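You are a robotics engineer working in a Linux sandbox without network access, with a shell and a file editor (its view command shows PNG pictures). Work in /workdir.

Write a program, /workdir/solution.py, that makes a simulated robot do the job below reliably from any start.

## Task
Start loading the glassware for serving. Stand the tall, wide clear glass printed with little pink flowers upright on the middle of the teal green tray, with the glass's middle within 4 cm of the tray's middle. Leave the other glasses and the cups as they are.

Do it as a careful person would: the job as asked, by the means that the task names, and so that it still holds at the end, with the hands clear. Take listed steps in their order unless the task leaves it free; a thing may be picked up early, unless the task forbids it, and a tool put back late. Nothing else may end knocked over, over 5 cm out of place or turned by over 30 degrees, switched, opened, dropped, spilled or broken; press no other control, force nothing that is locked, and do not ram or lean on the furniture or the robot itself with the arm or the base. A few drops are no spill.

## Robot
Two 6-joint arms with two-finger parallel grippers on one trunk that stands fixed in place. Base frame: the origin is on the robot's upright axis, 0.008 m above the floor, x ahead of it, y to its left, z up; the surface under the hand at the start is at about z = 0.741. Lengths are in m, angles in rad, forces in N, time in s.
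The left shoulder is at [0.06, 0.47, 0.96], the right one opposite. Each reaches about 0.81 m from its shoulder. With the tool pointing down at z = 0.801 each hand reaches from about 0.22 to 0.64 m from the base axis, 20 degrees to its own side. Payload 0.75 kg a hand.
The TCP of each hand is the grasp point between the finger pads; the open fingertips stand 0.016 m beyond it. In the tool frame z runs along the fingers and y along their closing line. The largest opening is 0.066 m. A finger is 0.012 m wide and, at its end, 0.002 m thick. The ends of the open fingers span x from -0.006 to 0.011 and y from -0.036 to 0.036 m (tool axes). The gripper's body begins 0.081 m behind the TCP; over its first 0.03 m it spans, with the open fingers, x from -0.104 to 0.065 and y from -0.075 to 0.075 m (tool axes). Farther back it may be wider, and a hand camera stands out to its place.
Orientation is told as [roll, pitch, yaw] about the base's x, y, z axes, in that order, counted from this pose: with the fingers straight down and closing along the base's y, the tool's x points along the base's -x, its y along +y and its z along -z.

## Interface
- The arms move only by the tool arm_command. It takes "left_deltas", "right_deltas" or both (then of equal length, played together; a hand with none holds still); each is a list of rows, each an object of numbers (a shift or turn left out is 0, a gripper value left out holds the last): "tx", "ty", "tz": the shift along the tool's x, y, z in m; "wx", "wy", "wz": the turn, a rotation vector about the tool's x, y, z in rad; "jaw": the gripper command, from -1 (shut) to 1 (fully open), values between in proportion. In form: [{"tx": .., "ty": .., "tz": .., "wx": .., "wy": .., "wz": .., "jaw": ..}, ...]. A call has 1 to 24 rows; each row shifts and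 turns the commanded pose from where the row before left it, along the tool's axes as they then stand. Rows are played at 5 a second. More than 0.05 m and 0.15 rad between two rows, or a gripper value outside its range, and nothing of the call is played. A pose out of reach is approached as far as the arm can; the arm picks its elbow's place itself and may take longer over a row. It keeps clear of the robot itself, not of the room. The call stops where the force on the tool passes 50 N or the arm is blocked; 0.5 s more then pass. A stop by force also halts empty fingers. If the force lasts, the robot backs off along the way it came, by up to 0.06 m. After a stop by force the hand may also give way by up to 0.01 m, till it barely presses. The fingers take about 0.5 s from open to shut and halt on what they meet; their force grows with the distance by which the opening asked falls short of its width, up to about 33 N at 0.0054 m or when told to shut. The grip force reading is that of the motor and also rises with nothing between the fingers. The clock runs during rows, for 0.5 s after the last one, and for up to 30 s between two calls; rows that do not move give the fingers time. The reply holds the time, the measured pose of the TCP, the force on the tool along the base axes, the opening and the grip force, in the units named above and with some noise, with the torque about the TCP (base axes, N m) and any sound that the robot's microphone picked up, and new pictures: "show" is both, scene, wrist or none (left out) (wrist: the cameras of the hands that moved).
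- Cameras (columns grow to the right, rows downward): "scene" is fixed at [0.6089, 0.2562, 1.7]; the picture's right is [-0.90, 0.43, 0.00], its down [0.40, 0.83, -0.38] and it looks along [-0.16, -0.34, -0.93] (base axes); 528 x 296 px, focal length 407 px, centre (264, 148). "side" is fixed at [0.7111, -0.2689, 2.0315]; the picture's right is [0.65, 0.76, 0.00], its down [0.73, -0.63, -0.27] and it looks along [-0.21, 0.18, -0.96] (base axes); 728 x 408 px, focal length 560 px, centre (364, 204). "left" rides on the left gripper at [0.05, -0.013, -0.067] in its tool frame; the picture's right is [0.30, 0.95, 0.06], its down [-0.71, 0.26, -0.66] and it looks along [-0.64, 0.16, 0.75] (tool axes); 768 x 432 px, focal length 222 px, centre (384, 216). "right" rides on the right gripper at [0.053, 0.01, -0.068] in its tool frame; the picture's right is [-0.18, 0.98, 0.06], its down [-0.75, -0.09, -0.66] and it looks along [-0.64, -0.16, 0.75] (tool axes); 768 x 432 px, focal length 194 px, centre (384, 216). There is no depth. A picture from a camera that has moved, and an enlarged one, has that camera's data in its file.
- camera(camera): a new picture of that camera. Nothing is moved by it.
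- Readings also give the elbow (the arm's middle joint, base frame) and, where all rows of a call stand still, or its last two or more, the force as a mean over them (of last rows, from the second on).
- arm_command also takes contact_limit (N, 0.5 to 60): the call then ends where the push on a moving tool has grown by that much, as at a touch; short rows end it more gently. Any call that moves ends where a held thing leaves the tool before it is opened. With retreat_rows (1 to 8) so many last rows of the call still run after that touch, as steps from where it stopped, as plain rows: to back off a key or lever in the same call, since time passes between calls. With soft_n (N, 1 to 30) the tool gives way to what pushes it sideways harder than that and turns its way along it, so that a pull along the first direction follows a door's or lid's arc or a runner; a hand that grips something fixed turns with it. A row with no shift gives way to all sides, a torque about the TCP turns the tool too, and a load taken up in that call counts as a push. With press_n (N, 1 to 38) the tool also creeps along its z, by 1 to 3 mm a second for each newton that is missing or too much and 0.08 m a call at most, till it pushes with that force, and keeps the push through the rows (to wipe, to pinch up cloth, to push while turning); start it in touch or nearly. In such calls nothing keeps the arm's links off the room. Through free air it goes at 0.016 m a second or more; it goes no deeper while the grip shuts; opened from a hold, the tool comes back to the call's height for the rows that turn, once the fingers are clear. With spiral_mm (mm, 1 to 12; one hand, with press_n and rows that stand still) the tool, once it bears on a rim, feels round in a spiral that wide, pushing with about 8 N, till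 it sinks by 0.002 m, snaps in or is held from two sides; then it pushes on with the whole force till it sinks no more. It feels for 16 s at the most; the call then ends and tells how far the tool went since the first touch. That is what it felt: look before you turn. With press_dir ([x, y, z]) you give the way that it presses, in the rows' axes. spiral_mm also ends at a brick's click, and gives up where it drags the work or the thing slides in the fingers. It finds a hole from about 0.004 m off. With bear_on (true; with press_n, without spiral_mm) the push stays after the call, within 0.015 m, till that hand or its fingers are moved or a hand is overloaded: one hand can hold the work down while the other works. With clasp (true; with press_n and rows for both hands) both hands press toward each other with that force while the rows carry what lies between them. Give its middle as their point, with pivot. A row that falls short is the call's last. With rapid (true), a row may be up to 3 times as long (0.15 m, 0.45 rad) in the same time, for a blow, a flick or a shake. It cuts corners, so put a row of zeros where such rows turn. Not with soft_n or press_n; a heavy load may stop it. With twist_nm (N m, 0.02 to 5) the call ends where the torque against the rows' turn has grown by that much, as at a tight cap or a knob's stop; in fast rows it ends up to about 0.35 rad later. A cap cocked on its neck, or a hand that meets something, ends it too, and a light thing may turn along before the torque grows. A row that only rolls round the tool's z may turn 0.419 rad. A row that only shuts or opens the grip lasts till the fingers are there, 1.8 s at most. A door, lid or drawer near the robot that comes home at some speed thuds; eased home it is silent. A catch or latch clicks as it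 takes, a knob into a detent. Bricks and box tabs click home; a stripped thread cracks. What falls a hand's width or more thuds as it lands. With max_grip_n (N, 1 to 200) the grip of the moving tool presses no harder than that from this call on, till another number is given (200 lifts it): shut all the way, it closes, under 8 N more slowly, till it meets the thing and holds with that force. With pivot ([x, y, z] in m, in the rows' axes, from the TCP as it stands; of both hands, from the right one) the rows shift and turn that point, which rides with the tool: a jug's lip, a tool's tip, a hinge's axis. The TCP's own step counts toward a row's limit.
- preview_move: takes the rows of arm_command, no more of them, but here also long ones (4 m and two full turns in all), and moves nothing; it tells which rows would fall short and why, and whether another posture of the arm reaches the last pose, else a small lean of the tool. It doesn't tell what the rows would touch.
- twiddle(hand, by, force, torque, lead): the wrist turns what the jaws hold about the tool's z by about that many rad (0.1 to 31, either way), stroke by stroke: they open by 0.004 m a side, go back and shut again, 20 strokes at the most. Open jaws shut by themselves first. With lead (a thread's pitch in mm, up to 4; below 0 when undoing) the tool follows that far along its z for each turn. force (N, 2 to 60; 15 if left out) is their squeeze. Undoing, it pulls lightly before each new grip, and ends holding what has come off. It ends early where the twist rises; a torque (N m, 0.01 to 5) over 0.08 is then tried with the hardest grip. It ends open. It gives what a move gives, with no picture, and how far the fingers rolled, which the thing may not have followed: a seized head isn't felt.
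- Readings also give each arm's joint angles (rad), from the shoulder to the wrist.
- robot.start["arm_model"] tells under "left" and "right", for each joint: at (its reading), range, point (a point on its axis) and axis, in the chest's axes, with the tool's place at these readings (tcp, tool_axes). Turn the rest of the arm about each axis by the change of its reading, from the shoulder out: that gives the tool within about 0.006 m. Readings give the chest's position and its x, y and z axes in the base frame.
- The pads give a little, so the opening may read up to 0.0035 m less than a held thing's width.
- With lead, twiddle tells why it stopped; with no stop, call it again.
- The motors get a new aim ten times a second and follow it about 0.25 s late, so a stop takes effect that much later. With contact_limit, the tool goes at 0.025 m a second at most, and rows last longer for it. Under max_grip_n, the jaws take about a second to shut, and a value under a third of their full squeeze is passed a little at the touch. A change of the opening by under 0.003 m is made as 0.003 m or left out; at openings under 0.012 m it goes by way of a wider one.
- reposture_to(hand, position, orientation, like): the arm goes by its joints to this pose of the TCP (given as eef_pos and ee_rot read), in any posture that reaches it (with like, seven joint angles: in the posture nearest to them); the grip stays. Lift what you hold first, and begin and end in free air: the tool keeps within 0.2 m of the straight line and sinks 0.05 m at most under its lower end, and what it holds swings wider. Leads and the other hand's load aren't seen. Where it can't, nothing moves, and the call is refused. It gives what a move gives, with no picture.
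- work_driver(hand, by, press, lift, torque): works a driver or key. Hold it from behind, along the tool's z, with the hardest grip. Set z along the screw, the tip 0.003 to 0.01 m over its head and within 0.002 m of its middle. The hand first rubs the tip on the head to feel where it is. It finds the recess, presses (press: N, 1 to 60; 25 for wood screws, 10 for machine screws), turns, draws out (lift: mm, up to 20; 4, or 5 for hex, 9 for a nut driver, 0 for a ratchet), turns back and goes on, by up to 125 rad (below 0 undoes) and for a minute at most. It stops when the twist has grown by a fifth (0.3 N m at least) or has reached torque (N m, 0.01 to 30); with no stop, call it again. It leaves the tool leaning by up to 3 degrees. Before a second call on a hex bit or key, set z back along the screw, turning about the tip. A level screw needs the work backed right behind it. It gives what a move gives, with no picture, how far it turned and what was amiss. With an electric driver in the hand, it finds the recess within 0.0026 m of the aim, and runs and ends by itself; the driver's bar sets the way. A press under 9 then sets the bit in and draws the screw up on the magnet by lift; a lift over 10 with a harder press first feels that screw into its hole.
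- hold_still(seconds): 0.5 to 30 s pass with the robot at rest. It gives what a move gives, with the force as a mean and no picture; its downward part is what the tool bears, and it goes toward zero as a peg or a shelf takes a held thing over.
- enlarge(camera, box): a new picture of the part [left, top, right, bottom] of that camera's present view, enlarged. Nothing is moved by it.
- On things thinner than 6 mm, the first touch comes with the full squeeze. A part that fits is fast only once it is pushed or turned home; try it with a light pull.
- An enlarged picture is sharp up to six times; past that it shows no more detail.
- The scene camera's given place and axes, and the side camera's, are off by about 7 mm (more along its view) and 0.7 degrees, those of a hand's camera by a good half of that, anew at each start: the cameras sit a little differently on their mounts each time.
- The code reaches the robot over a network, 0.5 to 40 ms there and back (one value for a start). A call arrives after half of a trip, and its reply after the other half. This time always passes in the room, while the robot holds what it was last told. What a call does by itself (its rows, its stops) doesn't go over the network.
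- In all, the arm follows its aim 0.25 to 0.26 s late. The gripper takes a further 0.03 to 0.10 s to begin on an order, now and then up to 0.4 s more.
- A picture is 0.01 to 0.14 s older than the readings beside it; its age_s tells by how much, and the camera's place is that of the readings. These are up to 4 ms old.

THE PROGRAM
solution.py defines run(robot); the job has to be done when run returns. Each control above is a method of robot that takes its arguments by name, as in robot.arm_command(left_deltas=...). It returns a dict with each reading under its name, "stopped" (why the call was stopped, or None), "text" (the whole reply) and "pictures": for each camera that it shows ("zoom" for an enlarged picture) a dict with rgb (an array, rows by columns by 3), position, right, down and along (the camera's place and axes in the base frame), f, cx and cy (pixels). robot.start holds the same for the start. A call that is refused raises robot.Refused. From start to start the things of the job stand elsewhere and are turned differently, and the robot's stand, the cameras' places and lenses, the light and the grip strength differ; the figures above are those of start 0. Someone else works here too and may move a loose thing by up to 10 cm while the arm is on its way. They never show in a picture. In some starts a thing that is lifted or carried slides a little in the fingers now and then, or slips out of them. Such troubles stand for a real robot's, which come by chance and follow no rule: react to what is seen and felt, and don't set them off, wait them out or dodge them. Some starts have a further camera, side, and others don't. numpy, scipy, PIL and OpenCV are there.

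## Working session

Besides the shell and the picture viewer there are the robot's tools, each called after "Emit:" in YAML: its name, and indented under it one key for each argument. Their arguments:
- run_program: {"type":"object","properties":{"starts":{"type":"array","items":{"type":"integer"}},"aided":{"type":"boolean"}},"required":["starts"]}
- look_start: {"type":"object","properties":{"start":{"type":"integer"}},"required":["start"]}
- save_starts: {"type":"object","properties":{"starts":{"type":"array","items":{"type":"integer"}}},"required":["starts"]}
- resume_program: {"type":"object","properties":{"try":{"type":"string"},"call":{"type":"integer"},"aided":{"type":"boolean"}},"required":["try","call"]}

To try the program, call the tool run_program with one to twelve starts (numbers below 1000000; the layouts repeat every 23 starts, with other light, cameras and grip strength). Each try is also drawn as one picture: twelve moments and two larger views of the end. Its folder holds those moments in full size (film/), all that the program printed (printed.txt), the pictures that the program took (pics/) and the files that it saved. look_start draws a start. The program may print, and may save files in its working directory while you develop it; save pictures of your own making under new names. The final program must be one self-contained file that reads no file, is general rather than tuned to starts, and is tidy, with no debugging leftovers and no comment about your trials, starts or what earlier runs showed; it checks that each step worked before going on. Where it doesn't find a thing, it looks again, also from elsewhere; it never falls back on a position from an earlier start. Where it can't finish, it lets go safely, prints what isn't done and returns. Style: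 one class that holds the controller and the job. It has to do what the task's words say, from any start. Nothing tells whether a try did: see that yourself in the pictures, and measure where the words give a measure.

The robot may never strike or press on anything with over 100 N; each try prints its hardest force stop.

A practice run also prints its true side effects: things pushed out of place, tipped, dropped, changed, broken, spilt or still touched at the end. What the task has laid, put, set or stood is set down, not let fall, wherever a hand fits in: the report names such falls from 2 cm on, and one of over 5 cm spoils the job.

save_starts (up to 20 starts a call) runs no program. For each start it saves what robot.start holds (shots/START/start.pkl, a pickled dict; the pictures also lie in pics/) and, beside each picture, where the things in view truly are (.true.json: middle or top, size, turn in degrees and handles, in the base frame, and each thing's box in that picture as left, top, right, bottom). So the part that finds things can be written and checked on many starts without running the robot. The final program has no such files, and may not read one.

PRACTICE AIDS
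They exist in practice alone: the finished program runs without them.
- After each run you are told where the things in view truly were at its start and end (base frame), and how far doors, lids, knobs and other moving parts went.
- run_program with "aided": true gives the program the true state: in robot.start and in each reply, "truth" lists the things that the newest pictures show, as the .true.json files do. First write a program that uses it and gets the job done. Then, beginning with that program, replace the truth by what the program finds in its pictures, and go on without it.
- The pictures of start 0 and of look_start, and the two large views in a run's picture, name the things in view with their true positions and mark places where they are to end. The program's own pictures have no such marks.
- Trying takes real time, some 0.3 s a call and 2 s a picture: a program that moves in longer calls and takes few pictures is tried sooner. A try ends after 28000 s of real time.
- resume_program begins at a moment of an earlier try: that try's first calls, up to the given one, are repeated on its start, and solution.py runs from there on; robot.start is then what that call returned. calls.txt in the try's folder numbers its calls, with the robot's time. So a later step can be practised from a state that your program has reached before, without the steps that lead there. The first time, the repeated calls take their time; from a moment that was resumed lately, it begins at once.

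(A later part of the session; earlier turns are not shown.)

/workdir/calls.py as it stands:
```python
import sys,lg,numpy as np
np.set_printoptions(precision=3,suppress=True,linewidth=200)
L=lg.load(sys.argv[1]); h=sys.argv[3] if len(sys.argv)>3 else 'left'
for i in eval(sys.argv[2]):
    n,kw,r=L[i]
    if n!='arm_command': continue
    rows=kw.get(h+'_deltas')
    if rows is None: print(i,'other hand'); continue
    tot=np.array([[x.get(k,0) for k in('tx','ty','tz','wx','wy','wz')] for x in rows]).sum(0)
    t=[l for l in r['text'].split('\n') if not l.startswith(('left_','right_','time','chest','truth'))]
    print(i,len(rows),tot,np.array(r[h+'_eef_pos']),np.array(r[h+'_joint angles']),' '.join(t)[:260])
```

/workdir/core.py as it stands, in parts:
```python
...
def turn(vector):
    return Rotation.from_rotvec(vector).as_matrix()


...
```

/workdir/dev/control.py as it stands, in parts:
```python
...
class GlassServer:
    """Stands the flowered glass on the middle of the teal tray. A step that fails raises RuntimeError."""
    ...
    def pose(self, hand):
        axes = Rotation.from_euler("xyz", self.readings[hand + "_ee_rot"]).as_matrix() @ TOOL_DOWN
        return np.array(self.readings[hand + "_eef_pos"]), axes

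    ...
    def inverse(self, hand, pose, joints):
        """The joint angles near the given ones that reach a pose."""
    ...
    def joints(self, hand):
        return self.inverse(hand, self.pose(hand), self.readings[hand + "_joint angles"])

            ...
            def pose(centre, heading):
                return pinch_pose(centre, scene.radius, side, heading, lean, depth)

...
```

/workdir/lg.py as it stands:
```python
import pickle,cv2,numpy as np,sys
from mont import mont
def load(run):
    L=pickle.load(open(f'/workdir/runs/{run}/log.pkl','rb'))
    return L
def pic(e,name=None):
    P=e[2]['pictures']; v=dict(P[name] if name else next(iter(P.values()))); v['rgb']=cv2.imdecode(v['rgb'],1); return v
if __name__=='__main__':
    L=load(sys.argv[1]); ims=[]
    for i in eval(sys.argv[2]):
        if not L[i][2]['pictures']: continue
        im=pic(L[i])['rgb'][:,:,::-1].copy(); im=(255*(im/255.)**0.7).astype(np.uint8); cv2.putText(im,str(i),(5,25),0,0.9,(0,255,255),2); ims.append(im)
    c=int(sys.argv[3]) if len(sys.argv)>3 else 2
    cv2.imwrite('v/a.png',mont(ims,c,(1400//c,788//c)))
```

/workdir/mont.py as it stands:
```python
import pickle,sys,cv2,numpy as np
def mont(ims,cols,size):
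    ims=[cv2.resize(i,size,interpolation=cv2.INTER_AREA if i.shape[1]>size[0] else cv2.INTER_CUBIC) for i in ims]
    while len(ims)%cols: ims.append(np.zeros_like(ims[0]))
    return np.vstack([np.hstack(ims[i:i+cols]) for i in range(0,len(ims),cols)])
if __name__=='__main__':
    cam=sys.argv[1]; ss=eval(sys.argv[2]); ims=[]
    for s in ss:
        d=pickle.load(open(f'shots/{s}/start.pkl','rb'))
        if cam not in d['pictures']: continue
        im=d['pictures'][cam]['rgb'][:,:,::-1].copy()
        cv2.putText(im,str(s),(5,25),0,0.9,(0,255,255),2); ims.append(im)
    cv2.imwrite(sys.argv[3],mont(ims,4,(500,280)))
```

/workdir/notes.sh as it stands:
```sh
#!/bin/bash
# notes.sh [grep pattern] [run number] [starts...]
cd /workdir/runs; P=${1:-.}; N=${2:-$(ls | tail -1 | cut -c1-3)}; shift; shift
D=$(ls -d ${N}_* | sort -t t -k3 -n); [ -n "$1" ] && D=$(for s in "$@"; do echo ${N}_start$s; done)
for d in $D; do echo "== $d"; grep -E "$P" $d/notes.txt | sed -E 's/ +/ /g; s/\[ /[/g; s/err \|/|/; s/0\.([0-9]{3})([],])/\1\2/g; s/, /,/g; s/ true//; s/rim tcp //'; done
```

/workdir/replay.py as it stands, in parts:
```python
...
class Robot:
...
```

```bash
cd /workdir && head -8 runs/012_start21/printed.txt; python3 - <<'E'
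import numpy as np,replay,core
np.set_printoptions(precision=3,suppress=True,linewidth=200)
core.GlassServer.find_eye=lambda s,h,v:np.zeros(3)
rb=replay.Robot('011_start21'); J=core.GlassServer(rb); J.readings=rb.L[22][2]
p,R=J.pose('left'); q=J.joints('left')
for dz in range(0,90,12): print(dz,J.inverse('left',(p+[0,0,dz/1e3],R),q))
E
```

```text
0 [0.4298, -0.052, 0.7629] [0.976, 1.169, 0.0, 0.625, -0.075, 1.108, 0.695] [-18.1, 28.0, 5.0] [-0.3, -0.31, -0.01] 0.0039 ([0.413, -0.092, 0.715], 0) None
6 [0.4298, -0.0516, 0.7627] [0.976, 1.168, 0.0, 0.627, -0.075, 1.108, 0.695] [11.9, -17.2, 2.7] [0.0, 0.11, 0.01] 0.0039 ([0.413, -0.092, 0.714], 0) None
12 [0.4301, -0.0509, 0.7624] [0.976, 1.164, 0.0, 0.635, -0.079, 1.103, 0.698] [18.2, -26.0, -2.5] [-0.48, -0.22, -0.04] 0.0039 ([0.413, -0.091, 0.714], 0) None
18 [0.429, -0.0493, 0.7628] [0.976, 1.162, 0.0, 0.634, -0.079, 1.115, 0.698] [10.7, -15.3, -3.8] [-0.54, -0.27, -0.01] 0.0039 ([0.412, -0.089, 0.715], 0) None
24 [0.4279, -0.0468, 0.7633] [0.974, 1.161, 0.0, 0.634, -0.079, 1.129, 0.698] [16.5, -25.9, -7.8] [-0.34, -0.31, 0.0] 0.0039 ([0.411, -0.087, 0.715], 1) None
30 [0.4271, -0.0453, 0.7639] [0.974, 1.159, 0.0, 0.637, -0.079, 1.14, 0.696] [11.8, -17.5, -9.0] [-0.3, -0.27, -0.02] 0.0039 ([0.41, -0.085, 0.715], 2) None
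36 [0.4254, -0.0428, 0.7649] [0.974, 1.157, 0.0, 0.635, -0.079, 1.157, 0.693] [4.3, -4.7, -9.6] [-0.27, -0.25, -0.03] 0.0039 ([0.408, -0.081, 0.716], 3) None
42 [0.4243, -0.0413, 0.7656] [0.974, 1.155, 0.0, 0.635, -0.077, 1.171, 0.689] [5.6, -9.0, -12.3] [-0.13, -0.25, 0.0] 0.0039 ([0.406, -0.079, 0.716], 3) None
0 [ 0.974  1.173  0.     0.616 -0.074  1.114  0.694]
12 [ 0.974  1.153  0.     0.615 -0.073  1.134  0.692]
24 [ 0.974  1.135  0.     0.611 -0.073  1.157  0.69 ]
36 [ 0.974  1.119  0.     0.602 -0.072  1.181  0.688]
48 [ 0.974  1.105  0.     0.589 -0.071  1.208  0.686]
60 [ 0.974  1.094  0.     0.572 -0.07   1.237  0.684]
72 [ 0.974  1.085  0.     0.549 -0.07   1.268  0.682]
84 [ 0.974  1.08   0.     0.519 -0.069  1.303  0.679]
```

```bash
cd /workdir && cat > cmd.py <<'E'
import numpy as np,replay,core,sys
np.set_printoptions(precision=3,suppress=True,linewidth=200)
core.GlassServer.find_eye=lambda s,h,v:np.zeros(3)
rb=replay.Robot(sys.argv[1]); J=core.GlassServer(rb); h='left'
p,R=J.pose(h); want=eval(sys.argv[2])
for i,(n,kw,r) in enumerate(rb.L):
    if n!='arm_command' or h+'_deltas' not in kw: continue
    J.readings=r
    for x in kw[h+'_deltas']:
        p=p+R@[x.get(k,0) for k in('tx','ty','tz')]; R=R@core.turn([x.get(k,0) for k in('wx','wy','wz')])
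    q=J.joints(h); qc=J.inverse(h,(p,R),q)
    if i in want: print(i,'cmd',p,'meas',J.pose(h)[0],'qc',qc[[0,1,3,4,5]],'lag',(qc-q)[[0,1,3,4,5]],r[h+'_ft_force'],bool(r['stopped']))
    if r['stopped']: p,R=J.pose(h)
E
mv cmd.py cmdp.py; python3 cmdp.py 011_start21 "[*range(10,37),*range(83,100)]"
```

```text
10 cmd [ 0.396 -0.036  0.877] meas [ 0.397 -0.032  0.878] qc [ 1.017  0.857  0.851 -0.107  1.21 ] lag [ 0.002  0.016 -0.027  0.01   0.011] [-13.1, 23.0, 0.6] False
14 cmd [ 0.41  -0.045  0.833] meas [ 0.408 -0.044  0.837] qc [ 0.991  0.95   0.82  -0.06   1.121] lag [-0.007  0.01  -0.005  0.017 -0.008] [-10.5, 15.7, 3.1] False
16 cmd [ 0.419 -0.048  0.8  ] meas [ 0.418 -0.048  0.804] qc [ 0.984  1.042  0.754 -0.069  1.097] lag [-0.002  0.013 -0.012  0.004 -0.002] [-15.1, 23.1, 3.8] False
18 cmd [ 0.427 -0.051  0.769] meas [ 0.427 -0.051  0.773] qc [ 0.977  1.134  0.675 -0.077  1.089] lag [-0.002  0.004  0.007  0.006 -0.01 ] [-18.5, 27.8, 3.4] False
20 cmd [ 0.428 -0.052  0.759] meas [ 0.428 -0.051  0.762] qc [ 0.975  1.166  0.644 -0.067  1.091] lag [-0.002  0.005  0.002  0.013 -0.013] [-18.0, 25.0, 5.2] False
22 cmd [ 0.428 -0.052  0.759] meas [ 0.43  -0.052  0.763] qc [ 0.975  1.166  0.644 -0.067  1.091] lag [ 0.001 -0.007  0.028  0.007 -0.023] [-19.9, 27.8, 4.1] False
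27 cmd [ 0.431 -0.055  0.83 ] meas [ 0.426 -0.045  0.765] qc [ 0.975  1.058  0.624 -0.064  1.185] lag [ 0.    -0.099 -0.012  0.014  0.04 ] [8.2, -11.6, -0.1] True
28 cmd [ 0.426 -0.045  0.765] meas [ 0.426 -0.045  0.765] qc [ 0.974  1.156  0.636 -0.078  1.145] lag [ 0.    -0.001  0.002 -0.    -0.001] [7.4, -12.3, -0.9] False
29 cmd [ 0.423 -0.04   0.745] meas [ 0.427 -0.046  0.764] qc [ 0.975  1.185  0.643 -0.081  1.133] lag [ 0.001  0.023  0.013 -0.004 -0.009] [-13.3, 18.3, 9.5] False
30 cmd [ 0.423 -0.041  0.741] meas [ 0.428 -0.047  0.763] qc [ 0.976  1.192  0.642 -0.082  1.127] lag [ 0.002  0.031  0.008 -0.005 -0.002] [-4.0, 4.8, 9.2] False
31 cmd [ 0.423 -0.041  0.738] meas [ 0.428 -0.048  0.763] qc [ 0.976  1.199  0.64  -0.082  1.121] lag [ 0.003  0.036  0.007 -0.007 -0.002] [-14.0, 20.8, 12.8] False
32 cmd [ 0.423 -0.041  0.734] meas [ 0.43  -0.05   0.763] qc [ 0.976  1.207  0.639 -0.082  1.115] lag [ 0.002  0.038  0.015 -0.003 -0.003] [-13.1, 17.3, 14.6] False
33 cmd [ 0.426 -0.046  0.751] meas [ 0.43  -0.05   0.763] qc [ 0.976  1.183  0.631 -0.082  1.122] lag [ 0.003  0.014  0.008 -0.003  0.004] [-4.9, 3.8, 5.1] False
34 cmd [ 0.426 -0.046  0.751] meas [ 0.43  -0.05   0.762] qc [ 0.976  1.183  0.631 -0.082  1.122] lag [ 0.003  0.015  0.005 -0.003  0.009] [10.4, -16.3, 0.2] False
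35 cmd [ 0.421 -0.045  0.832] meas [ 0.421 -0.043  0.812] qc [ 0.981  1.001  0.722 -0.076  1.179] lag [ 0.002 -0.046  0.028 -0.002 -0.011] [16.7, -26.1, -5.7] False
36 cmd [ 0.409 -0.035  0.89 ] meas [ 0.412 -0.033  0.874] qc [ 0.989  0.869  0.784 -0.073  1.25 ] lag [ 0.007 -0.033  0.011 -0.002 -0.001] [18.7, -27.1, -2.3] False
83 cmd [ 0.414 -0.035  0.827] meas [ 0.413 -0.036  0.834] qc [ 0.981  0.953  0.834 -0.077  1.129] lag [-0.003  0.02  -0.015  0.003  0.006] [-15.4, 22.5, 2.2] False
85 cmd [ 0.424 -0.042  0.797] meas [ 0.425 -0.043  0.805] qc [ 0.973  1.052  0.741 -0.074  1.119] lag [ 0.001  0.016 -0.005 -0.002  0.001] [-16.4, 22.8, 3.8] False
87 cmd [ 0.432 -0.043  0.765] meas [ 0.432 -0.045  0.774] qc [ 0.968  1.137  0.681 -0.086  1.094] lag [-0.001  0.019 -0.01  -0.001  0.   ] [-17.1, 23.8, 5.0] False
89 cmd [ 0.433 -0.045  0.754] meas [ 0.432 -0.047  0.763] qc [ 0.963  1.181  0.627 -0.072  1.113] lag [-0.002  0.022 -0.019 -0.002  0.01 ] [-19.3, 28.3, 4.2] False
91 cmd [ 0.433 -0.045  0.754] meas [ 0.433 -0.048  0.76 ] qc [ 0.963  1.181  0.627 -0.072  1.113] lag [-0.002  0.02  -0.022 -0.003  0.02 ] [-4.3, 7.0, 1.9] False
96 cmd [ 0.437 -0.051  0.826] meas [ 0.428 -0.04   0.771] qc [ 0.964  1.075  0.601 -0.069  1.199] lag [-0.001 -0.085 -0.004 -0.003  0.003] [12.5, -18.3, -20.3] False
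98 cmd [ 0.435 -0.049  0.86 ] meas [ 0.427 -0.039  0.771] qc [ 0.964  1.029  0.579 -0.067  1.268] lag [-0.    -0.133 -0.022 -0.001  0.06 ] [-9.9, 14.6, -1.3] True
99 cmd [ 0.427 -0.039  0.771] meas [ 0.427 -0.039  0.771] qc [ 0.965  1.161  0.602 -0.066  1.208] lag [0. 0. 0. 0. 0.] [-9.3, 14.3, -0.2] False
```

```bash
cd /workdir && cat > solution.py <<'E'
import numpy as np,time
from scipy.spatial.transform import Rotation
D=np.diag([-1.,1,-1])
def run(robot):
    r=robot.start
    R=Rotation.from_euler('xyz',r['left_ee_rot']).as_matrix()@D
    def show(t,r):
        print(t,r['time'],r['left_eef_pos'],np.array(r['left_joint angles'])[[1,3,5]],r['left_ft_force'],r['stopped'] and r['stopped'][:60])
    def mv(d,n=1,**k):
        t=np.array(d)@R/n
        r=robot.arm_command(left_deltas=[dict(tx=t[0],ty=t[1],tz=t[2])]*n,**k); show((d,n,k),r); return r
    for n,k in ((18,{}),(9,dict(contact_limit=60)),(9,{}),(5,{})):
        time.sleep(3)
        r=mv([0,0,0.072],n,**k)
        show('hold',robot.hold_still(seconds=2))
        if r['stopped']: mv([0,0,0.759-r['left_eef_pos'][2]],12)
        else: mv([0,0,-0.072],18)
E
```

```text
(no output)
```

Emit:
resume_program:
  try: "011_start21"
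  call: 22

```text
start 21: the program ran to its end; ended at 82 s after 12 calls; force stops 1, the hardest at 50 N; side effects: glass floral is still touched; picture: runs/013_start21/film.png
truly, at the start (base frame, m): floral glass middle [0.409, -0.093, 0.714], turned 35.0 degrees; tray green top [0.609, 0.084, 0.656], turned 92.0 degrees; dimpled glass middle [0.467, 0.257, 0.692], turned 108.0 degrees; dimpled glass middle [0.559, 0.271, 0.692], turned 33.0 degrees; short glass middle [0.372, 0.227, 0.695], turned 97.0 degrees; short glass middle [0.4, 0.129, 0.695], turned 114.0 degrees; dimpled glass middle [0.442, 0.339, 0.692], turned 108.0 degrees; short glass middle [0.356, 0.321, 0.695], turned 108.0 degrees; dimpled glass middle [0.55, 0.364, 0.692], turned 108.0 degrees; slim glass middle [0.408, -0.172, 0.72], turned -17.0 degrees; faceted glass middle [0.414, -0.237, 0.711], turned 58.0 degrees; dimpled glass middle [0.657, 0.273, 0.692], turned 83.0 degrees; short glass middle [0.38, 0.04, 0.695], turned 108.0 degrees; plastic cup middle [0.372, -0.328, 0.698], turned -71.0 degrees; dimpled glass middle [0.472, 0.429, 0.692], turned 58.0 degrees; tray middle [0.609, 0.084, 0.662], turned 92.0 degrees
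truly, at the end (base frame, m): floral glass middle [0.406, -0.076, 0.726], turned 39.0 degrees; tray green top [0.609, 0.084, 0.656], turned 92.0 degrees; plain highball glass middle [0.349, -0.027, 0.718], turned -17.0 degrees; short glass middle [0.38, 0.04, 0.695], turned 108.0 degrees; slim glass middle [0.408, -0.172, 0.72], turned -17.0 degrees; short glass middle [0.4, 0.129, 0.695], turned 114.0 degrees; faceted glass middle [0.414, -0.237, 0.711], turned 58.0 degrees; tray middle [0.609, 0.084, 0.662], turned 92.0 degrees; tray middle [0.62, -0.165, 0.662], turned 92.0 degrees; short glass middle [0.372, 0.227, 0.695], turned 97.0 degrees; mint plastic cup middle [0.475, -0.32, 0.698], turned -107.0 degrees; plastic cup middle [0.372, -0.328, 0.698], turned -71.0 degrees; dimpled glass middle [0.467, 0.257, 0.692], turned 108.0 degrees; pale grey plastic cup middle [0.539, -0.354, 0.698], turned 93.0 degrees; dimpled glass middle [0.559, 0.271, 0.692], turned 33.0 degrees; plastic cup middle [0.452, -0.404, 0.698], turned -67.0 degrees
([0, 0, 0.072], 18, {}) 42.3 [0.425, -0.0414, 0.7946] [1.117 0.613 1.23 ] [6.7, -8.9, -12.4] None
hold 44.8 [0.425, -0.0414, 0.7946] [1.117 0.613 1.23 ] [7.4, -8.3, -12.5] None
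([0, 0, -0.072], 18, {}) 48.9 [0.4297, -0.0507, 0.7635] [1.157 0.648 1.096] [-5.0, 8.0, 4.3] None
([0, 0, 0.072], 9, {'contact_limit': 60}) 55.3 [0.4253, -0.0426, 0.7928] [1.134 0.585 1.246] [1.1, -0.9, -12.5] None
hold 57.9 [0.4253, -0.0426, 0.793] [1.134 0.583 1.246] [1.7, -0.5, -12.8] None
([0, 0, -0.072], 18, {}) 62.0 [0.4298, -0.0515, 0.7637] [1.159 0.642 1.098] [-0.3, -1.1, 3.5] None
([0, 0, 0.072], 9, {}) 67.3 [0.4246, -0.0414, 0.7927] [1.122 0.609 1.232] [0.4, -0.3, -12.3] None
hold 69.8 [0.4246, -0.0413, 0.793] [1.122 0.607 1.234] [0.6, 0.0, -12.9] None
([0, 0, -0.072], 18, {}) 73.9 [0.4291, -0.0503, 0.764] [1.154 0.653 1.094] [-6.1, 8.9, 4.4] None
([0, 0, 0.072], 5, {}) 78.5 [0.4222, -0.0379, 0.7763] [1.15  0.606 1.232] [10.8, -14.3, -17.5] None
hold 81.0 [0.4226, -0.0384, 0.7783] [1.15  0.599 1.237] [8.9, -13.2, -17.6] None
([0, 0, -0.072], 18, {}) 82.1 [0.4226, -0.0389, 0.7772] [1.15  0.604 1.232] [-17.0, 25.1, -1.3] stopped in row 4 (left hand): the force on the tool passed i
```

```bash
cd /workdir && cat > solution.py <<'E'
import numpy as np,time,cv2
from scipy.spatial.transform import Rotation
D=np.diag([-1.,1,-1])
def run(robot):
    r=robot.start
    R=Rotation.from_euler('xyz',r['left_ee_rot']).as_matrix()@D
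    def show(t,r):
        g=[(x['centre'],x['tilt']) for n in ('floral glass','plain highball glass') for x in r.get('truth') or [] if x['name']==n]
        print(t,r['time'],r['left_eef_pos'],np.array(r['left_joint angles'])[[1,3,5]],r['left_ft_force'],g,r['stopped'] and r['stopped'][:20])
    def mv(d,n=1,**k):
        t=np.array(d)@R/n
        r=robot.arm_command(left_deltas=[dict(tx=t[0],ty=t[1],tz=t[2])]*n,show='both',**k); show((d[2],n),r); return r
    r=mv([0,0,0.072],5)
    for i in range(3): mv([0,0,0.006],1)
    mv([0,0,-0.09],18)
    r=mv([0,0,0.072],3)
    mv([0,0,-0.072],18)
    r=mv([0,0,0.072],12)
    mv([0,0,-0.072],18)
    r=mv([0,0,0.072],12)
    mv([0,0,-0.072],18)
    r=mv([0,0,0.072],12)
E
```

```text
(no output)
```

Emit:
resume_program:
  try: "011_start21"
  call: 22
  aided: true

```text
start 21: the program ran to its end; ended at 59 s after 12 calls; force stops 2, the hardest at 50 N; side effects: glass floral is still touched; picture: runs/014_start21/film.png
truly, at the start (base frame, m): floral glass middle [0.409, -0.093, 0.714], turned 35.0 degrees; tray green top [0.609, 0.084, 0.656], turned 92.0 degrees; dimpled glass middle [0.467, 0.257, 0.692], turned 108.0 degrees; dimpled glass middle [0.559, 0.271, 0.692], turned 33.0 degrees; short glass middle [0.372, 0.227, 0.695], turned 97.0 degrees; short glass middle [0.4, 0.129, 0.695], turned 114.0 degrees; dimpled glass middle [0.442, 0.339, 0.692], turned 108.0 degrees; short glass middle [0.356, 0.321, 0.695], turned 108.0 degrees; dimpled glass middle [0.55, 0.364, 0.692], turned 108.0 degrees; slim glass middle [0.408, -0.172, 0.72], turned -17.0 degrees; faceted glass middle [0.414, -0.237, 0.711], turned 58.0 degrees; dimpled glass middle [0.657, 0.273, 0.692], turned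 83.0 degrees; short glass middle [0.38, 0.04, 0.695], turned 108.0 degrees; plastic cup middle [0.372, -0.328, 0.698], turned -71.0 degrees; dimpled glass middle [0.472, 0.429, 0.692], turned 58.0 degrees; tray middle [0.609, 0.084, 0.662], turned 92.0 degrees
truly, at the end (base frame, m): floral glass middle [0.406, -0.068, 0.759], turned 39.0 degrees; tray green top [0.609, 0.084, 0.656], turned 92.0 degrees; plain highball glass middle [0.338, -0.02, 0.718], turned -18.0 degrees; short glass middle [0.38, 0.04, 0.695], turned 108.0 degrees; slim glass middle [0.408, -0.172, 0.72], turned -17.0 degrees; short glass middle [0.4, 0.129, 0.695], turned 114.0 degrees; faceted glass middle [0.414, -0.237, 0.711], turned 58.0 degrees; tray middle [0.609, 0.084, 0.662], turned 92.0 degrees; tray middle [0.619, -0.165, 0.662], turned 92.0 degrees; short glass middle [0.372, 0.227, 0.695], turned 97.0 degrees; mint plastic cup middle [0.475, -0.32, 0.698], turned -107.0 degrees; plastic cup middle [0.372, -0.328, 0.698], turned -71.0 degrees; dimpled glass middle [0.467, 0.257, 0.692], turned 108.0 degrees; pale grey plastic cup middle [0.539, -0.354, 0.698], turned 93.0 degrees; dimpled glass middle [0.559, 0.271, 0.692], turned 33.0 degrees; plastic cup middle [0.452, -0.404, 0.698], turned -67.0 degrees
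(0.072, 5) 36.8 [0.4204, -0.0347, 0.768] [1.159 0.613 1.234] [21.6, -30.6, -24.1] [([0.402, -0.07, 0.717], 6), ([0.349, -0.027, 0.718], 0)] None
(0.006, 1) 37.6 [0.4196, -0.0346, 0.7701] [1.161 0.604 1.246] [18.7, -27.4, -25.4] [([0.401, -0.07, 0.719], 6), ([0.349, -0.027, 0.718], 0)] None
(0.006, 1) 38.4 [0.42, -0.035, 0.7754] [1.161 0.585 1.267] [18.9, -29.7, -25.0] [([0.401, -0.07, 0.724], 7), ([0.349, -0.027, 0.718], 0)] None
(0.006, 1) 39.1 [0.4206, -0.0357, 0.7804] [1.162 0.565 1.286] [19.3, -31.1, -24.2] [([0.402, -0.071, 0.729], 7), ([0.349, -0.027, 0.718], 0)] None
(-0.09, 18) 40.2 [0.4209, -0.0367, 0.7788] [1.161 0.572 1.272] [-2.4, 3.6, -2.4] [([0.402, -0.072, 0.728], 6), ([0.349, -0.027, 0.718], 0)] stopped in row 3 (le
(0.072, 3) 41.3 [0.426, -0.042, 0.8492] [1.211 0.237 1.543] [-5.8, 7.5, -0.5] [([0.407, -0.076, 0.79], 7), ([0.349, -0.027, 0.718], 0)] None
(-0.072, 18) 42.8 [0.4175, -0.0319, 0.7889] [1.237 0.382 1.456] [-10.1, 13.3, -1.1] [([0.398, -0.064, 0.736], 10), ([0.347, -0.026, 0.718], 0)] stopped in row 5 (le
(0.072, 12) 44.4 [0.4191, -0.0332, 0.815] [1.25  0.267 1.548] [-7.8, 11.2, 0.4] [([0.4, -0.067, 0.763], 10), ([0.347, -0.026, 0.718], 0)] None
(-0.072, 18) 48.5 [0.4197, -0.0332, 0.7641] [1.168 0.609 1.239] [14.9, -22.5, 11.8] [([0.402, -0.072, 0.716], 4), ([0.338, -0.02, 0.718], 0)] None
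(0.072, 12) 51.6 [0.4206, -0.0326, 0.8136] [1.232 0.309 1.522] [-7.0, 10.4, 0.6] [([0.405, -0.067, 0.76], 8), ([0.338, -0.02, 0.718], 0)] None
(-0.072, 18) 55.8 [0.4178, -0.0307, 0.7632] [1.154 0.639 1.229] [15.1, -21.1, 12.6] [([0.402, -0.07, 0.714], 0), ([0.338, -0.02, 0.718], 0)] None
(0.072, 12) 58.7 [0.4204, -0.0327, 0.8125] [1.236 0.307 1.52 ] [-10.8, 15.5, -0.7] [([0.406, -0.068, 0.759], 7), ([0.338, -0.02, 0.718], 0)] None
```

```bash
cd /workdir && cat > solution.py <<'E'
import numpy as np,time,cv2
from scipy.spatial.transform import Rotation
D=np.diag([-1.,1,-1])
def run(robot):
    r=robot.start
    R=Rotation.from_euler('xyz',r['left_ee_rot']).as_matrix()@D
    def show(t,r):
        print(t,r['time'],r['left_eef_pos'],np.array(r['left_joint angles'])[[1,3,5]],r['left_ft_force'],r['stopped'] and r['stopped'][:20])
    def mv(out,up,n=1,**k):
        t=np.array([0.58*out,-0.81*out,up])@R/n/1e3
        r=robot.arm_command(left_deltas=[dict(tx=t[0],ty=t[1],tz=t[2])]*n,**k); show((out,up,n),r); return r
    mv(0,72,5)
    for i in range(3): mv(0,-6,1)
    mv(0,-20,1)
    mv(0,38,10)
    mv(-20,0,1); mv(20,0,5); mv(-40,0,1); mv(0,40,1); mv(0,-40,5); mv(20,0,5); mv(0,40,1); mv(0,-40,5); mv(10,0,5); mv(0,40,1);mv(0,-40,5); mv(10,0,5); mv(0,30,1)
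E
```

```text
(no output)
```

Emit:
resume_program:
  try: "011_start21"
  call: 22

```text
start 21: the program ran to its end; ended at 58 s after 19 calls; force stops 1, the hardest at 50 N; side effects: glass floral is still touched; picture: runs/015_start21/film.png
truly, at the start (base frame, m): floral glass middle [0.409, -0.093, 0.714], turned 35.0 degrees; tray green top [0.609, 0.084, 0.656], turned 92.0 degrees; dimpled glass middle [0.467, 0.257, 0.692], turned 108.0 degrees; dimpled glass middle [0.559, 0.271, 0.692], turned 33.0 degrees; short glass middle [0.372, 0.227, 0.695], turned 97.0 degrees; short glass middle [0.4, 0.129, 0.695], turned 114.0 degrees; dimpled glass middle [0.442, 0.339, 0.692], turned 108.0 degrees; short glass middle [0.356, 0.321, 0.695], turned 108.0 degrees; dimpled glass middle [0.55, 0.364, 0.692], turned 108.0 degrees; slim glass middle [0.408, -0.172, 0.72], turned -17.0 degrees; faceted glass middle [0.414, -0.237, 0.711], turned 58.0 degrees; dimpled glass middle [0.657, 0.273, 0.692], turned 83.0 degrees; short glass middle [0.38, 0.04, 0.695], turned 108.0 degrees; plastic cup middle [0.372, -0.328, 0.698], turned -71.0 degrees; dimpled glass middle [0.472, 0.429, 0.692], turned 58.0 degrees; tray middle [0.609, 0.084, 0.662], turned 92.0 degrees
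truly, at the end (base frame, m): floral glass middle [0.407, -0.071, 0.743], turned 40.0 degrees; tray green top [0.609, 0.084, 0.656], turned 92.0 degrees; plain highball glass middle [0.324, 0.007, 0.718], turned -5.0 degrees; short glass middle [0.38, 0.04, 0.695], turned 108.0 degrees; slim glass middle [0.408, -0.172, 0.72], turned -17.0 degrees; short glass middle [0.4, 0.129, 0.695], turned 114.0 degrees; faceted glass middle [0.414, -0.237, 0.711], turned 58.0 degrees; tray middle [0.609, 0.084, 0.662], turned 92.0 degrees; tray middle [0.619, -0.165, 0.662], turned 92.0 degrees; short glass middle [0.372, 0.227, 0.695], turned 97.0 degrees; mint plastic cup middle [0.475, -0.32, 0.698], turned -107.0 degrees; plastic cup middle [0.372, -0.328, 0.698], turned -71.0 degrees; dimpled glass middle [0.467, 0.257, 0.692], turned 108.0 degrees; pale grey plastic cup middle [0.539, -0.354, 0.698], turned 93.0 degrees; dimpled glass middle [0.559, 0.271, 0.692], turned 33.0 degrees; plastic cup middle [0.452, -0.404, 0.698], turned -67.0 degrees
(0, 72, 5) 36.8 [0.4204, -0.0347, 0.768] [1.159 0.613 1.234] [21.6, -30.6, -24.1] None
(0, -6, 1) 37.7 [0.4202, -0.0344, 0.7682] [1.159 0.613 1.236] [-5.0, 9.2, -0.8] stopped in row 1 (le
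(0, -6, 1) 38.4 [0.4201, -0.0344, 0.7682] [1.161 0.611 1.237] [-14.8, 18.3, 3.3] None
(0, -6, 1) 39.2 [0.4217, -0.0374, 0.7656] [1.161 0.621 1.206] [14.6, -22.1, 3.5] None
(0, -20, 1) 40.0 [0.4246, -0.0422, 0.7634] [1.159 0.634 1.161] [4.8, -8.4, 11.1] None
(0, 38, 10) 42.5 [0.4195, -0.0335, 0.7693] [1.161 0.606 1.25 ] [-16.1, 22.4, -2.8] None
(-20, 0, 1) 43.2 [0.409, -0.0185, 0.7669] [1.049 0.838 1.129] [17.6, -25.3, -4.0] None
(20, 0, 5) 44.7 [0.4209, -0.035, 0.7778] [1.145 0.609 1.248] [-19.6, 28.8, 0.9] None
(-40, 0, 1) 45.5 [0.3974, -0.0009, 0.7664] [0.958 1.023 1.04 ] [14.7, -21.3, -5.8] None
(0, 40, 1) 46.2 [0.3949, 0.0009, 0.7883] [0.934 0.991 1.127] [0.7, -0.9, -11.9] None
(0, -40, 5) 47.7 [0.3966, -0.0028, 0.7776] [0.932 1.035 1.038] [6.6, -9.0, -0.8] None
(20, 0, 5) 49.2 [0.4081, -0.0191, 0.7788] [1.018 0.862 1.124] [-17.6, 23.9, 0.8] None
(0, 40, 1) 50.0 [0.4073, -0.0151, 0.7917] [1.019 0.808 1.216] [-2.5, 4.2, -10.0] None
(0, -40, 5) 51.5 [0.4108, -0.0216, 0.7835] [1.019 0.841 1.133] [2.8, -4.7, 2.7] None
(10, 0, 5) 53.0 [0.4148, -0.026, 0.7785] [1.068 0.759 1.173] [-18.5, 27.2, 0.6] None
(0, 40, 1) 53.7 [0.4156, -0.0259, 0.7996] [1.073 0.677 1.279] [-9.6, 13.0, -5.9] None
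(0, -40, 5) 55.3 [0.4164, -0.029, 0.7824] [1.075 0.735 1.185] [3.3, -3.4, 2.1] None
(10, 0, 5) 56.8 [0.4204, -0.0342, 0.7755] [1.143 0.621 1.239] [-19.9, 29.6, 1.0] None
(0, 30, 1) 57.5 [0.4212, -0.0348, 0.7951] [1.147 0.545 1.326] [-13.6, 19.6, -3.2] None
```

```bash
cd /workdir && ./notes.sh . 011 18 | cut -c1-190 | head -90
```

```text
== 011_start18
[6] survey [0.488 -0.039 887] r 0.0441 way [0.215 0.213 -0. ] [('side',1.0,1.0,21),('scene',0.78,1.0,23)] | [492,-035,824] tilt 0 ([756,893],0.044)
[6] plan left 1 [30. -50. -5.] {'depth': 24,'gap': 12,'room': 13,'spare': -11}
[10] glass_moved 0
[10] app tcp [417 -33 983] op 0.04 c [8 39 109] d 0.0439 n [3 5] cov 0 err [-5 6 -1] | [492,-035,824] tilt 0
[12] [431 -30 944] op 0.04 c [-18 26 96] d [-14 -13 30] n [14 6] cov 0.37 err [75 6 -7] | [434,-062,824] tilt 0
[14] let_go done [396 12 1054] 26.0 
[19] survey [0.43 -0.067 886] r 0.0441 way [0.273 0.24 -0. ] [('side',1.0,1.0,24),('scene',0.78,1.0,21)] | [434,-062,824] tilt 0 ([756,893],0.044)
[19] plan left 1 [30. -55. 1.] {'depth': 36,'gap': 26,'room': 26,'spare': -11}
[23] glass_moved 0
[23] app tcp [355 -50 981] op 0.04 c [4 40 109] d 0.0438 n [4 4] cov 0 err [-4 6 0] | [434,-062,824] tilt 0
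[25] [374 -51 949] op 0.04 c [-5 42 69] d [-4 3 -1] n [4 5] cov 0.83 err [0 6 3] | [434,-062,824] tilt 0
[27] [389 -63 919] op 0.04 c [-4 39 33] d [0 0 0] n [4 5] cov 0.73 err [0 6 3] | [434,-062,824] tilt 0
[29] [400 -79 888] op 0.04 c [-1 41 -4] d [1 -1 -1] n [5 4] cov 0.72 err [-1 6 4] | [434,-062,824] tilt 0
[31] [401 -84 881] op 0.04 c [-1 43 -12] d [1 0 0] n [5 4] cov 0.67 err [-2 7 3] | [434,-062,824] tilt 0
[33] [401 -84 881] op 0.0056 c [0 42 -9] d [0 -1 3] n [7 3] cov 0.67 | [433,-064,825] tilt 1
[35] tray_shift [0 0 0]
[35] route mid [-27 -48 0] lift 47
[36] [401 -84 881] op 0.0056 c [0 42 -9] d [1 0 0] n [8 3] cov 0.63 | [433,-064,825] tilt 1
[38] rim_in_hand NONE [398 -83 920] | [433,-065,833] tilt 3
[38] [398 -83 920] op 0.003 c [5 42 2] d [4 0 11] n [-8 13] cov 0.45 | [433,-065,833] tilt 3
[38] [398 -83 920] op 0.003 c [5 42 3] d [4 0 12] n [-8 12] cov 0.5 | [433,-065,833] tilt 3
[38] [398 -83 920] op 0.003 c [21 42 -1] d [20 0 8] n [5 9] cov 0.45 | [433,-065,833] tilt 3
[38] rim_in_hand NONE [398 -83 920] | [433,-065,833] tilt 3
[38] rim_in_hand NONE [398 -83 920] | [433,-065,833] tilt 3
[38] rim_in_hand NONE [398 -83 920] | [433,-065,833] tilt 3
[38] carry RAISED the glass has slid toward the fingertips and needs a new grip
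[45] set_down done [400 -84 912] 72.7 [37 -23 15]
[48] let_go done [373 -41 1026] 78.6 
[53] survey [0.431 -0.069 886] r 0.0441 way [0.271 0.243 -0. ] [('side',1.0,1.0,24),('scene',0.78,1.0,23)] | [435,-065,824] tilt 0 ([756,893],0.044)
[53] plan left 1 [30. -55. 1.] {'depth': 36,'gap': 28,'room': 23,'spare': -11}
[57] glass_moved 0
[57] app tcp [357 -51 983] op 0.0392 c [3 39 112] d 0.0439 n [4 4] cov 0 err [-3 6 0] | [435,-065,824] tilt 0
[59] [376 -55 947] op 0.0392 c [-4 42 67] d [-3 3 -1] n [4 5] cov 0.8 err [0 7 2] | [435,-065,824] tilt 0
[61] [390 -66 920] op 0.0392 c [-4 39 34] d [-1 0 -1] n [4 5] cov 0.73 err [0 6 3] | [435,-065,824] tilt 0
[63] [399 -81 887] op 0.0392 c [-3 42 -3] d [1 -1 0] n [5 4] cov 0.68 err [-1 7 3] | [435,-065,824] tilt 0
[65] [403 -84 879] op 0.0392 c [-2 42 -12] d [0 0 1] n [5 4] cov 0.7 err [-1 7 2] | [435,-065,824] tilt 0
[67] [404 -85 881] op 0.0059 c [-3 42 -12] d [0 0 0] n [4 4] cov 0.6 err [1 6 3] | [435,-065,824] tilt 0
[67] [404 -85 881] op 0.0059 c [7 40 9] d [9 -2 21] n [10 20] cov 0.52 err [2 5 -8] | [435,-065,824] tilt 0
[67] [404 -85 881] op 0.0059 c [6 41 -2] d [8 -1 10] n [-1 22] cov 0.43 err [0 6 -3] | [435,-065,824] tilt 0
[67] [404 -85 881] op 0.0059 c [-4 42 -14] d [-1 0 -2] n [4 11] cov 0.4 err [1 4 8] | [435,-065,824] tilt 0
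[67] [404 -85 881] op 0.0059 c [0 43 -8] d [2 0 4] n [7 -2] cov 0.52 err [1 7 -2] | [435,-065,824] tilt 0
[67] rim_in_hand NONE [404 -85 881] | [435,-065,824] tilt 0
[67] rim_in_hand NONE [404 -85 881] | [435,-065,824] tilt 0
[69] tray_shift [0 0 0]
[69] route mid [-27 -48 0] lift 47
[70] [404 -85 881] op 0.0059 c [-2 43 -12] d [1 0 0] n [4 4] cov 0.65 err [1 7 3] | [435,-065,824] tilt 0
[72] [403 -84 918] op 0.0059 c [-2 42 -11] d [0 0 1] n [4 6] cov 0.62 | [434,-062,861] tilt 1
[74] [404 -84 929] op 0.0059 c [1 42 -8] d [4 0 3] n [10 5] cov 0.55 | [435,-063,871] tilt 1
[75] STOPPED stopped in row 7 (left hand): the held thing left the tool; the commanded pose is now the measured one
[75] carry RAISED the left arm was stopped in row 7 (left hand): the held thing left the tool; the commanded pose is now the measured one
[78] let_go done [457 3 1039] 127.9 
[83] survey [0.494 -0.048 887] r 0.0440 way [0.209 0.222 -0. ] [('side',1.0,1.0,17),('scene',0.77,0.98,21)] | [497,-045,824] tilt 0 ([756,893],0.044)
[83] plan left 1 [35. -50. -5.] {'depth': 36,'gap': 11,'room': 18,'spare': 2}
[87] glass_moved 0
[87] app tcp [409 -32 977] op 0.04 c [1 47 111] d 0.0438 n [3 5] cov 0 err [-2 9 0] | [497,-045,824] tilt 0
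[89] [435 -31 945] op 0.04 c [-5 43 69] d [-3 4 0] n [5 5] cov 0.75 err [3 10 4] | [497,-045,824] tilt 0
[91] [452 -42 920] op 0.04 c [-6 38 37] d [-1 -1 0] n [4 5] cov 0.77 err [3 9 4] | [497,-045,824] tilt 0
[93] [467 -61 889] op 0.04 c [0 41 -1] d [4 0 0] n [8 4] cov 0.68 err [0 11 3] | [497,-045,824] tilt 0
[95] [469 -64 880] op 0.04 c [0 36 -13] d [1 -6 -2] n [5 3] cov 0.55 err [-6 9 1] | [497,-045,824] tilt 0
[97] [463 -66 876] op 0.04 c [-28 31 5] d [-24 -11 19] n [0 5] cov 0.65 err [7 -23 -4] | [497,-044,824] tilt 0
[99] let_go done [424 -19 980] 155.9 
[104] survey [0.494 -0.048 887] r 0.0441 way [0.209 0.222 -0. ] [('side',1.0,1.0,17),('scene',0.78,0.98,20)] | [497,-044,824] tilt 0 ([756,893],0.044)
[104] plan left 1 [35. -50. -5.] {'depth': 36,'gap': 11,'room': 18,'spare': 2}
[108] glass_moved 0
[108] app tcp [414 -29 979] op 0.04 c [2 41 111] d 0.0438 n [4 5] cov 0 err [-2 8 1] | [497,-044,824] tilt 0
[110] [435 -32 947] op 0.04 c [-4 42 71] d [-3 3 0] n [5 5] cov 0.73 err [3 9 4] | [497,-044,824] tilt 0
[112] [451 -44 918] op 0.04 c [-6 41 35] d [-1 -1 0] n [4 5] cov 0.78 err [2 8 4] | [497,-044,824] tilt 0
[114] [468 -61 889] op 0.04 c [0 41 -1] d [3 0 1] n [8 4] cov 0.65 err [1 9 3] | [497,-044,824] tilt 0
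[116] [468 -66 880] op 0.04 c [3 35 -15] d [5 -9 -4] n [6 3] cov 0.53 err [-10 8 1] | [497,-044,824] tilt 0
[118] [461 -63 878] op 0.04 c [-2 25 -16] d [2 -14 -4] n [5 4] cov 0.63 | [497,-044,825] tilt 1
[120] let_go done [422 -18 982] 183.8 
[125] survey [0.494 -0.048 886] r 0.0441 way [0.209 0.222 -0. ] [('side',1.0,1.0,20),('scene',0.77,0.98,20)] | [497,-044,824] tilt 0 ([756,893],0.044)
[125] plan left 1 [35. -50. -5.] {'depth': 36,'gap': 11,'room': 18,'spare': 2}
[129] glass_moved 0
[129] app tcp [412 -30 979] op 0.04 c [3 42 111] d 0.0438 n [3 5] cov 0 err [-2 9 0] | [497,-044,824] tilt 0
[131] [435 -31 947] op 0.04 c [-5 43 70] d [-3 4 0] n [4 5] cov 0.75 err [3 9 4] | [497,-044,824] tilt 0
[133] [453 -44 918] op 0.04 c [-5 38 34] d [-1 -1 0] n [4 5] cov 0.77 err [3 8 4] | [497,-044,824] tilt 0
[135] [467 -62 889] op 0.04 c [1 42 -3] d [4 0 -1] n [8 3] cov 0.67 err [0 11 3] | [497,-044,824] tilt 0
[137] [468 -64 881] op 0.04 c [-1 32 -11] d [0 -10 -1] n [5 3] cov 0.62 err [-9 5 1] | [497,-044,824] tilt 0
[139] [460 -68 878] op 0.04 c [-9 24 -8] d [-5 -18 4] n [6 6] cov 0.67 err [-18 -12 0] | [497,-044,825] tilt 0
[141] let_go done [423 -21 980] 211.6 
[146] survey [0.494 -0.049 886] r 0.0441 way [0.209 0.222 -0. ] [('side',1.0,1.0,17),('scene',0.78,0.98,22)] | [497,-044,824] tilt 0 ([756,893],0.044)
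```

```bash
cd /workdir && python3 lg.py 011_start18 "[93,95,97,118,38,74]" 2; python3 calls.py 011_start18 "[90,92,94,96,113,115,117]"; python3 - <<'E'
import lg
L=lg.load('011_start18')
for i in [0,91,93,95,97,100,101,116,118,139]:
    r=L[i][2]; print(i,[(t['name'][:9],t['centre'],t['size'][1:],t['tilt']) for t in r.get('truth') or [] if t['name'] in('floral glass','plain highball glass','slim glass')])
for i in [90,92,94,96]: print(L[i][2]['left_ft_force'],L[i][2]['left_ft_torque'])
E
```

```text
90 4 [-0.006  0.007  0.029  0.006  0.005 -0.004] [ 0.453 -0.042  0.92 ] [ 0.92   0.688  0.     1.129 -0.01   0.693  0.059] left joints allow a turn about the tool's z of: [3.142, -2.967]
92 7 [-0.001 -0.003  0.038 -0.002  0.001  0.003] [ 0.467 -0.061  0.889] [ 0.92   0.819  0.     0.99  -0.017  0.703  0.063] left joints allow a turn about the tool's z of: [3.142, -2.967]
94 2 [ 0.002 -0.001  0.01   0.005 -0.011 -0.   ] [ 0.469 -0.064  0.88 ] [ 0.92   0.85   0.     0.962 -0.017  0.705  0.063] left joints allow a turn about the tool's z of: [3.142, -2.967]
96 2 [-0.012 -0.007 -0.021  0.001 -0.038 -0.003] [ 0.463 -0.066  0.876] [ 0.93   0.843  0.     0.99  -0.023  0.679  0.079] left joints allow a turn about the tool's z of: [3.142, -2.967]
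113 6 [-0.002  0.002  0.036 -0.009 -0.006 -0.003] [ 0.468 -0.061  0.889] [ 0.922  0.822  0.     0.983 -0.024  0.71   0.072] left joints allow a turn about the tool's z of: [3.142, -2.967]
115 3 [ 0.001 -0.003  0.01   0.011 -0.012  0.007] [ 0.469 -0.066  0.88 ] [ 0.92   0.85   0.     0.962 -0.005  0.698  0.056] left joints allow a turn about the tool's z of: [2.967, -2.967]
117 2 [-0.009 -0.008 -0.023 -0.009 -0.031  0.   ] [ 0.461 -0.063  0.878] [ 0.932  0.826  0.     1.014 -0.033  0.672  0.08 ] left joints allow a turn about the tool's z of: [3.142, -2.967]
0 [('floral gl', [0.492, -0.035, 0.824], [0.088, 0.137], 0), ('plain hig', [0.423, 0.031, 0.829], [0.068, 0.146], 0), ('slim glas', [0.501, -0.131, 0.831], [0.064, 0.149], 0)]
91 [('floral gl', [0.497, -0.045, 0.824], [0.088, 0.137], 0), ('plain hig', [0.423, 0.031, 0.829], [0.068, 0.146], 0), ('slim glas', [0.501, -0.131, 0.831], [0.064, 0.149], 0)]
93 [('floral gl', [0.497, -0.045, 0.824], [0.088, 0.137], 0), ('slim glas', [0.501, -0.131, 0.831], [0.064, 0.149], 0), ('plain hig', [0.423, 0.031, 0.829], [0.068, 0.146], 0)]
95 [('floral gl', [0.497, -0.045, 0.824], [0.088, 0.137], 0), ('slim glas', [0.501, -0.131, 0.831], [0.064, 0.149], 0), ('plain hig', [0.423, 0.031, 0.829], [0.068, 0.146], 0)]
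97 [('floral gl', [0.497, -0.044, 0.824], [0.088, 0.137], 0), ('slim glas', [0.501, -0.131, 0.831], [0.064, 0.149], 0), ('plain hig', [0.423, 0.031, 0.829], [0.068, 0.146], 0)]
100 [('floral gl', [0.497, -0.044, 0.824], [0.088, 0.137], 0), ('slim glas', [0.501, -0.131, 0.831], [0.064, 0.149], 0)]
101 [('floral gl', [0.497, -0.044, 0.824], [0.088, 0.137], 0), ('slim glas', [0.501, -0.131, 0.831], [0.064, 0.149], 0)]
116 [('floral gl', [0.497, -0.044, 0.824], [0.088, 0.137], 0), ('slim glas', [0.501, -0.131, 0.831], [0.064, 0.149], 0), ('plain hig', [0.423, 0.031, 0.829], [0.068, 0.146], 0)]
118 [('floral gl', [0.497, -0.044, 0.825], [0.088, 0.137], 1), ('slim glas', [0.501, -0.131, 0.831], [0.064, 0.149], 0), ('plain hig', [0.423, 0.031, 0.829], [0.068, 0.146], 0)]
139 [('floral gl', [0.497, -0.044, 0.825], [0.088, 0.137], 0), ('slim glas', [0.501, -0.131, 0.831], [0.064, 0.149], 0), ('plain hig', [0.423, 0.031, 0.829], [0.068, 0.146], 0)]
[-17.0, 20.3, -2.2] [-0.32, -0.3, 0.0]
[-18.2, 25.1, -1.0] [-0.42, -0.2, -0.01]
[-16.3, 23.0, 1.0] [0.33, 0.11, -0.02]
[22.0, -26.5, -3.0] [0.32, 0.34, -0.02]
```

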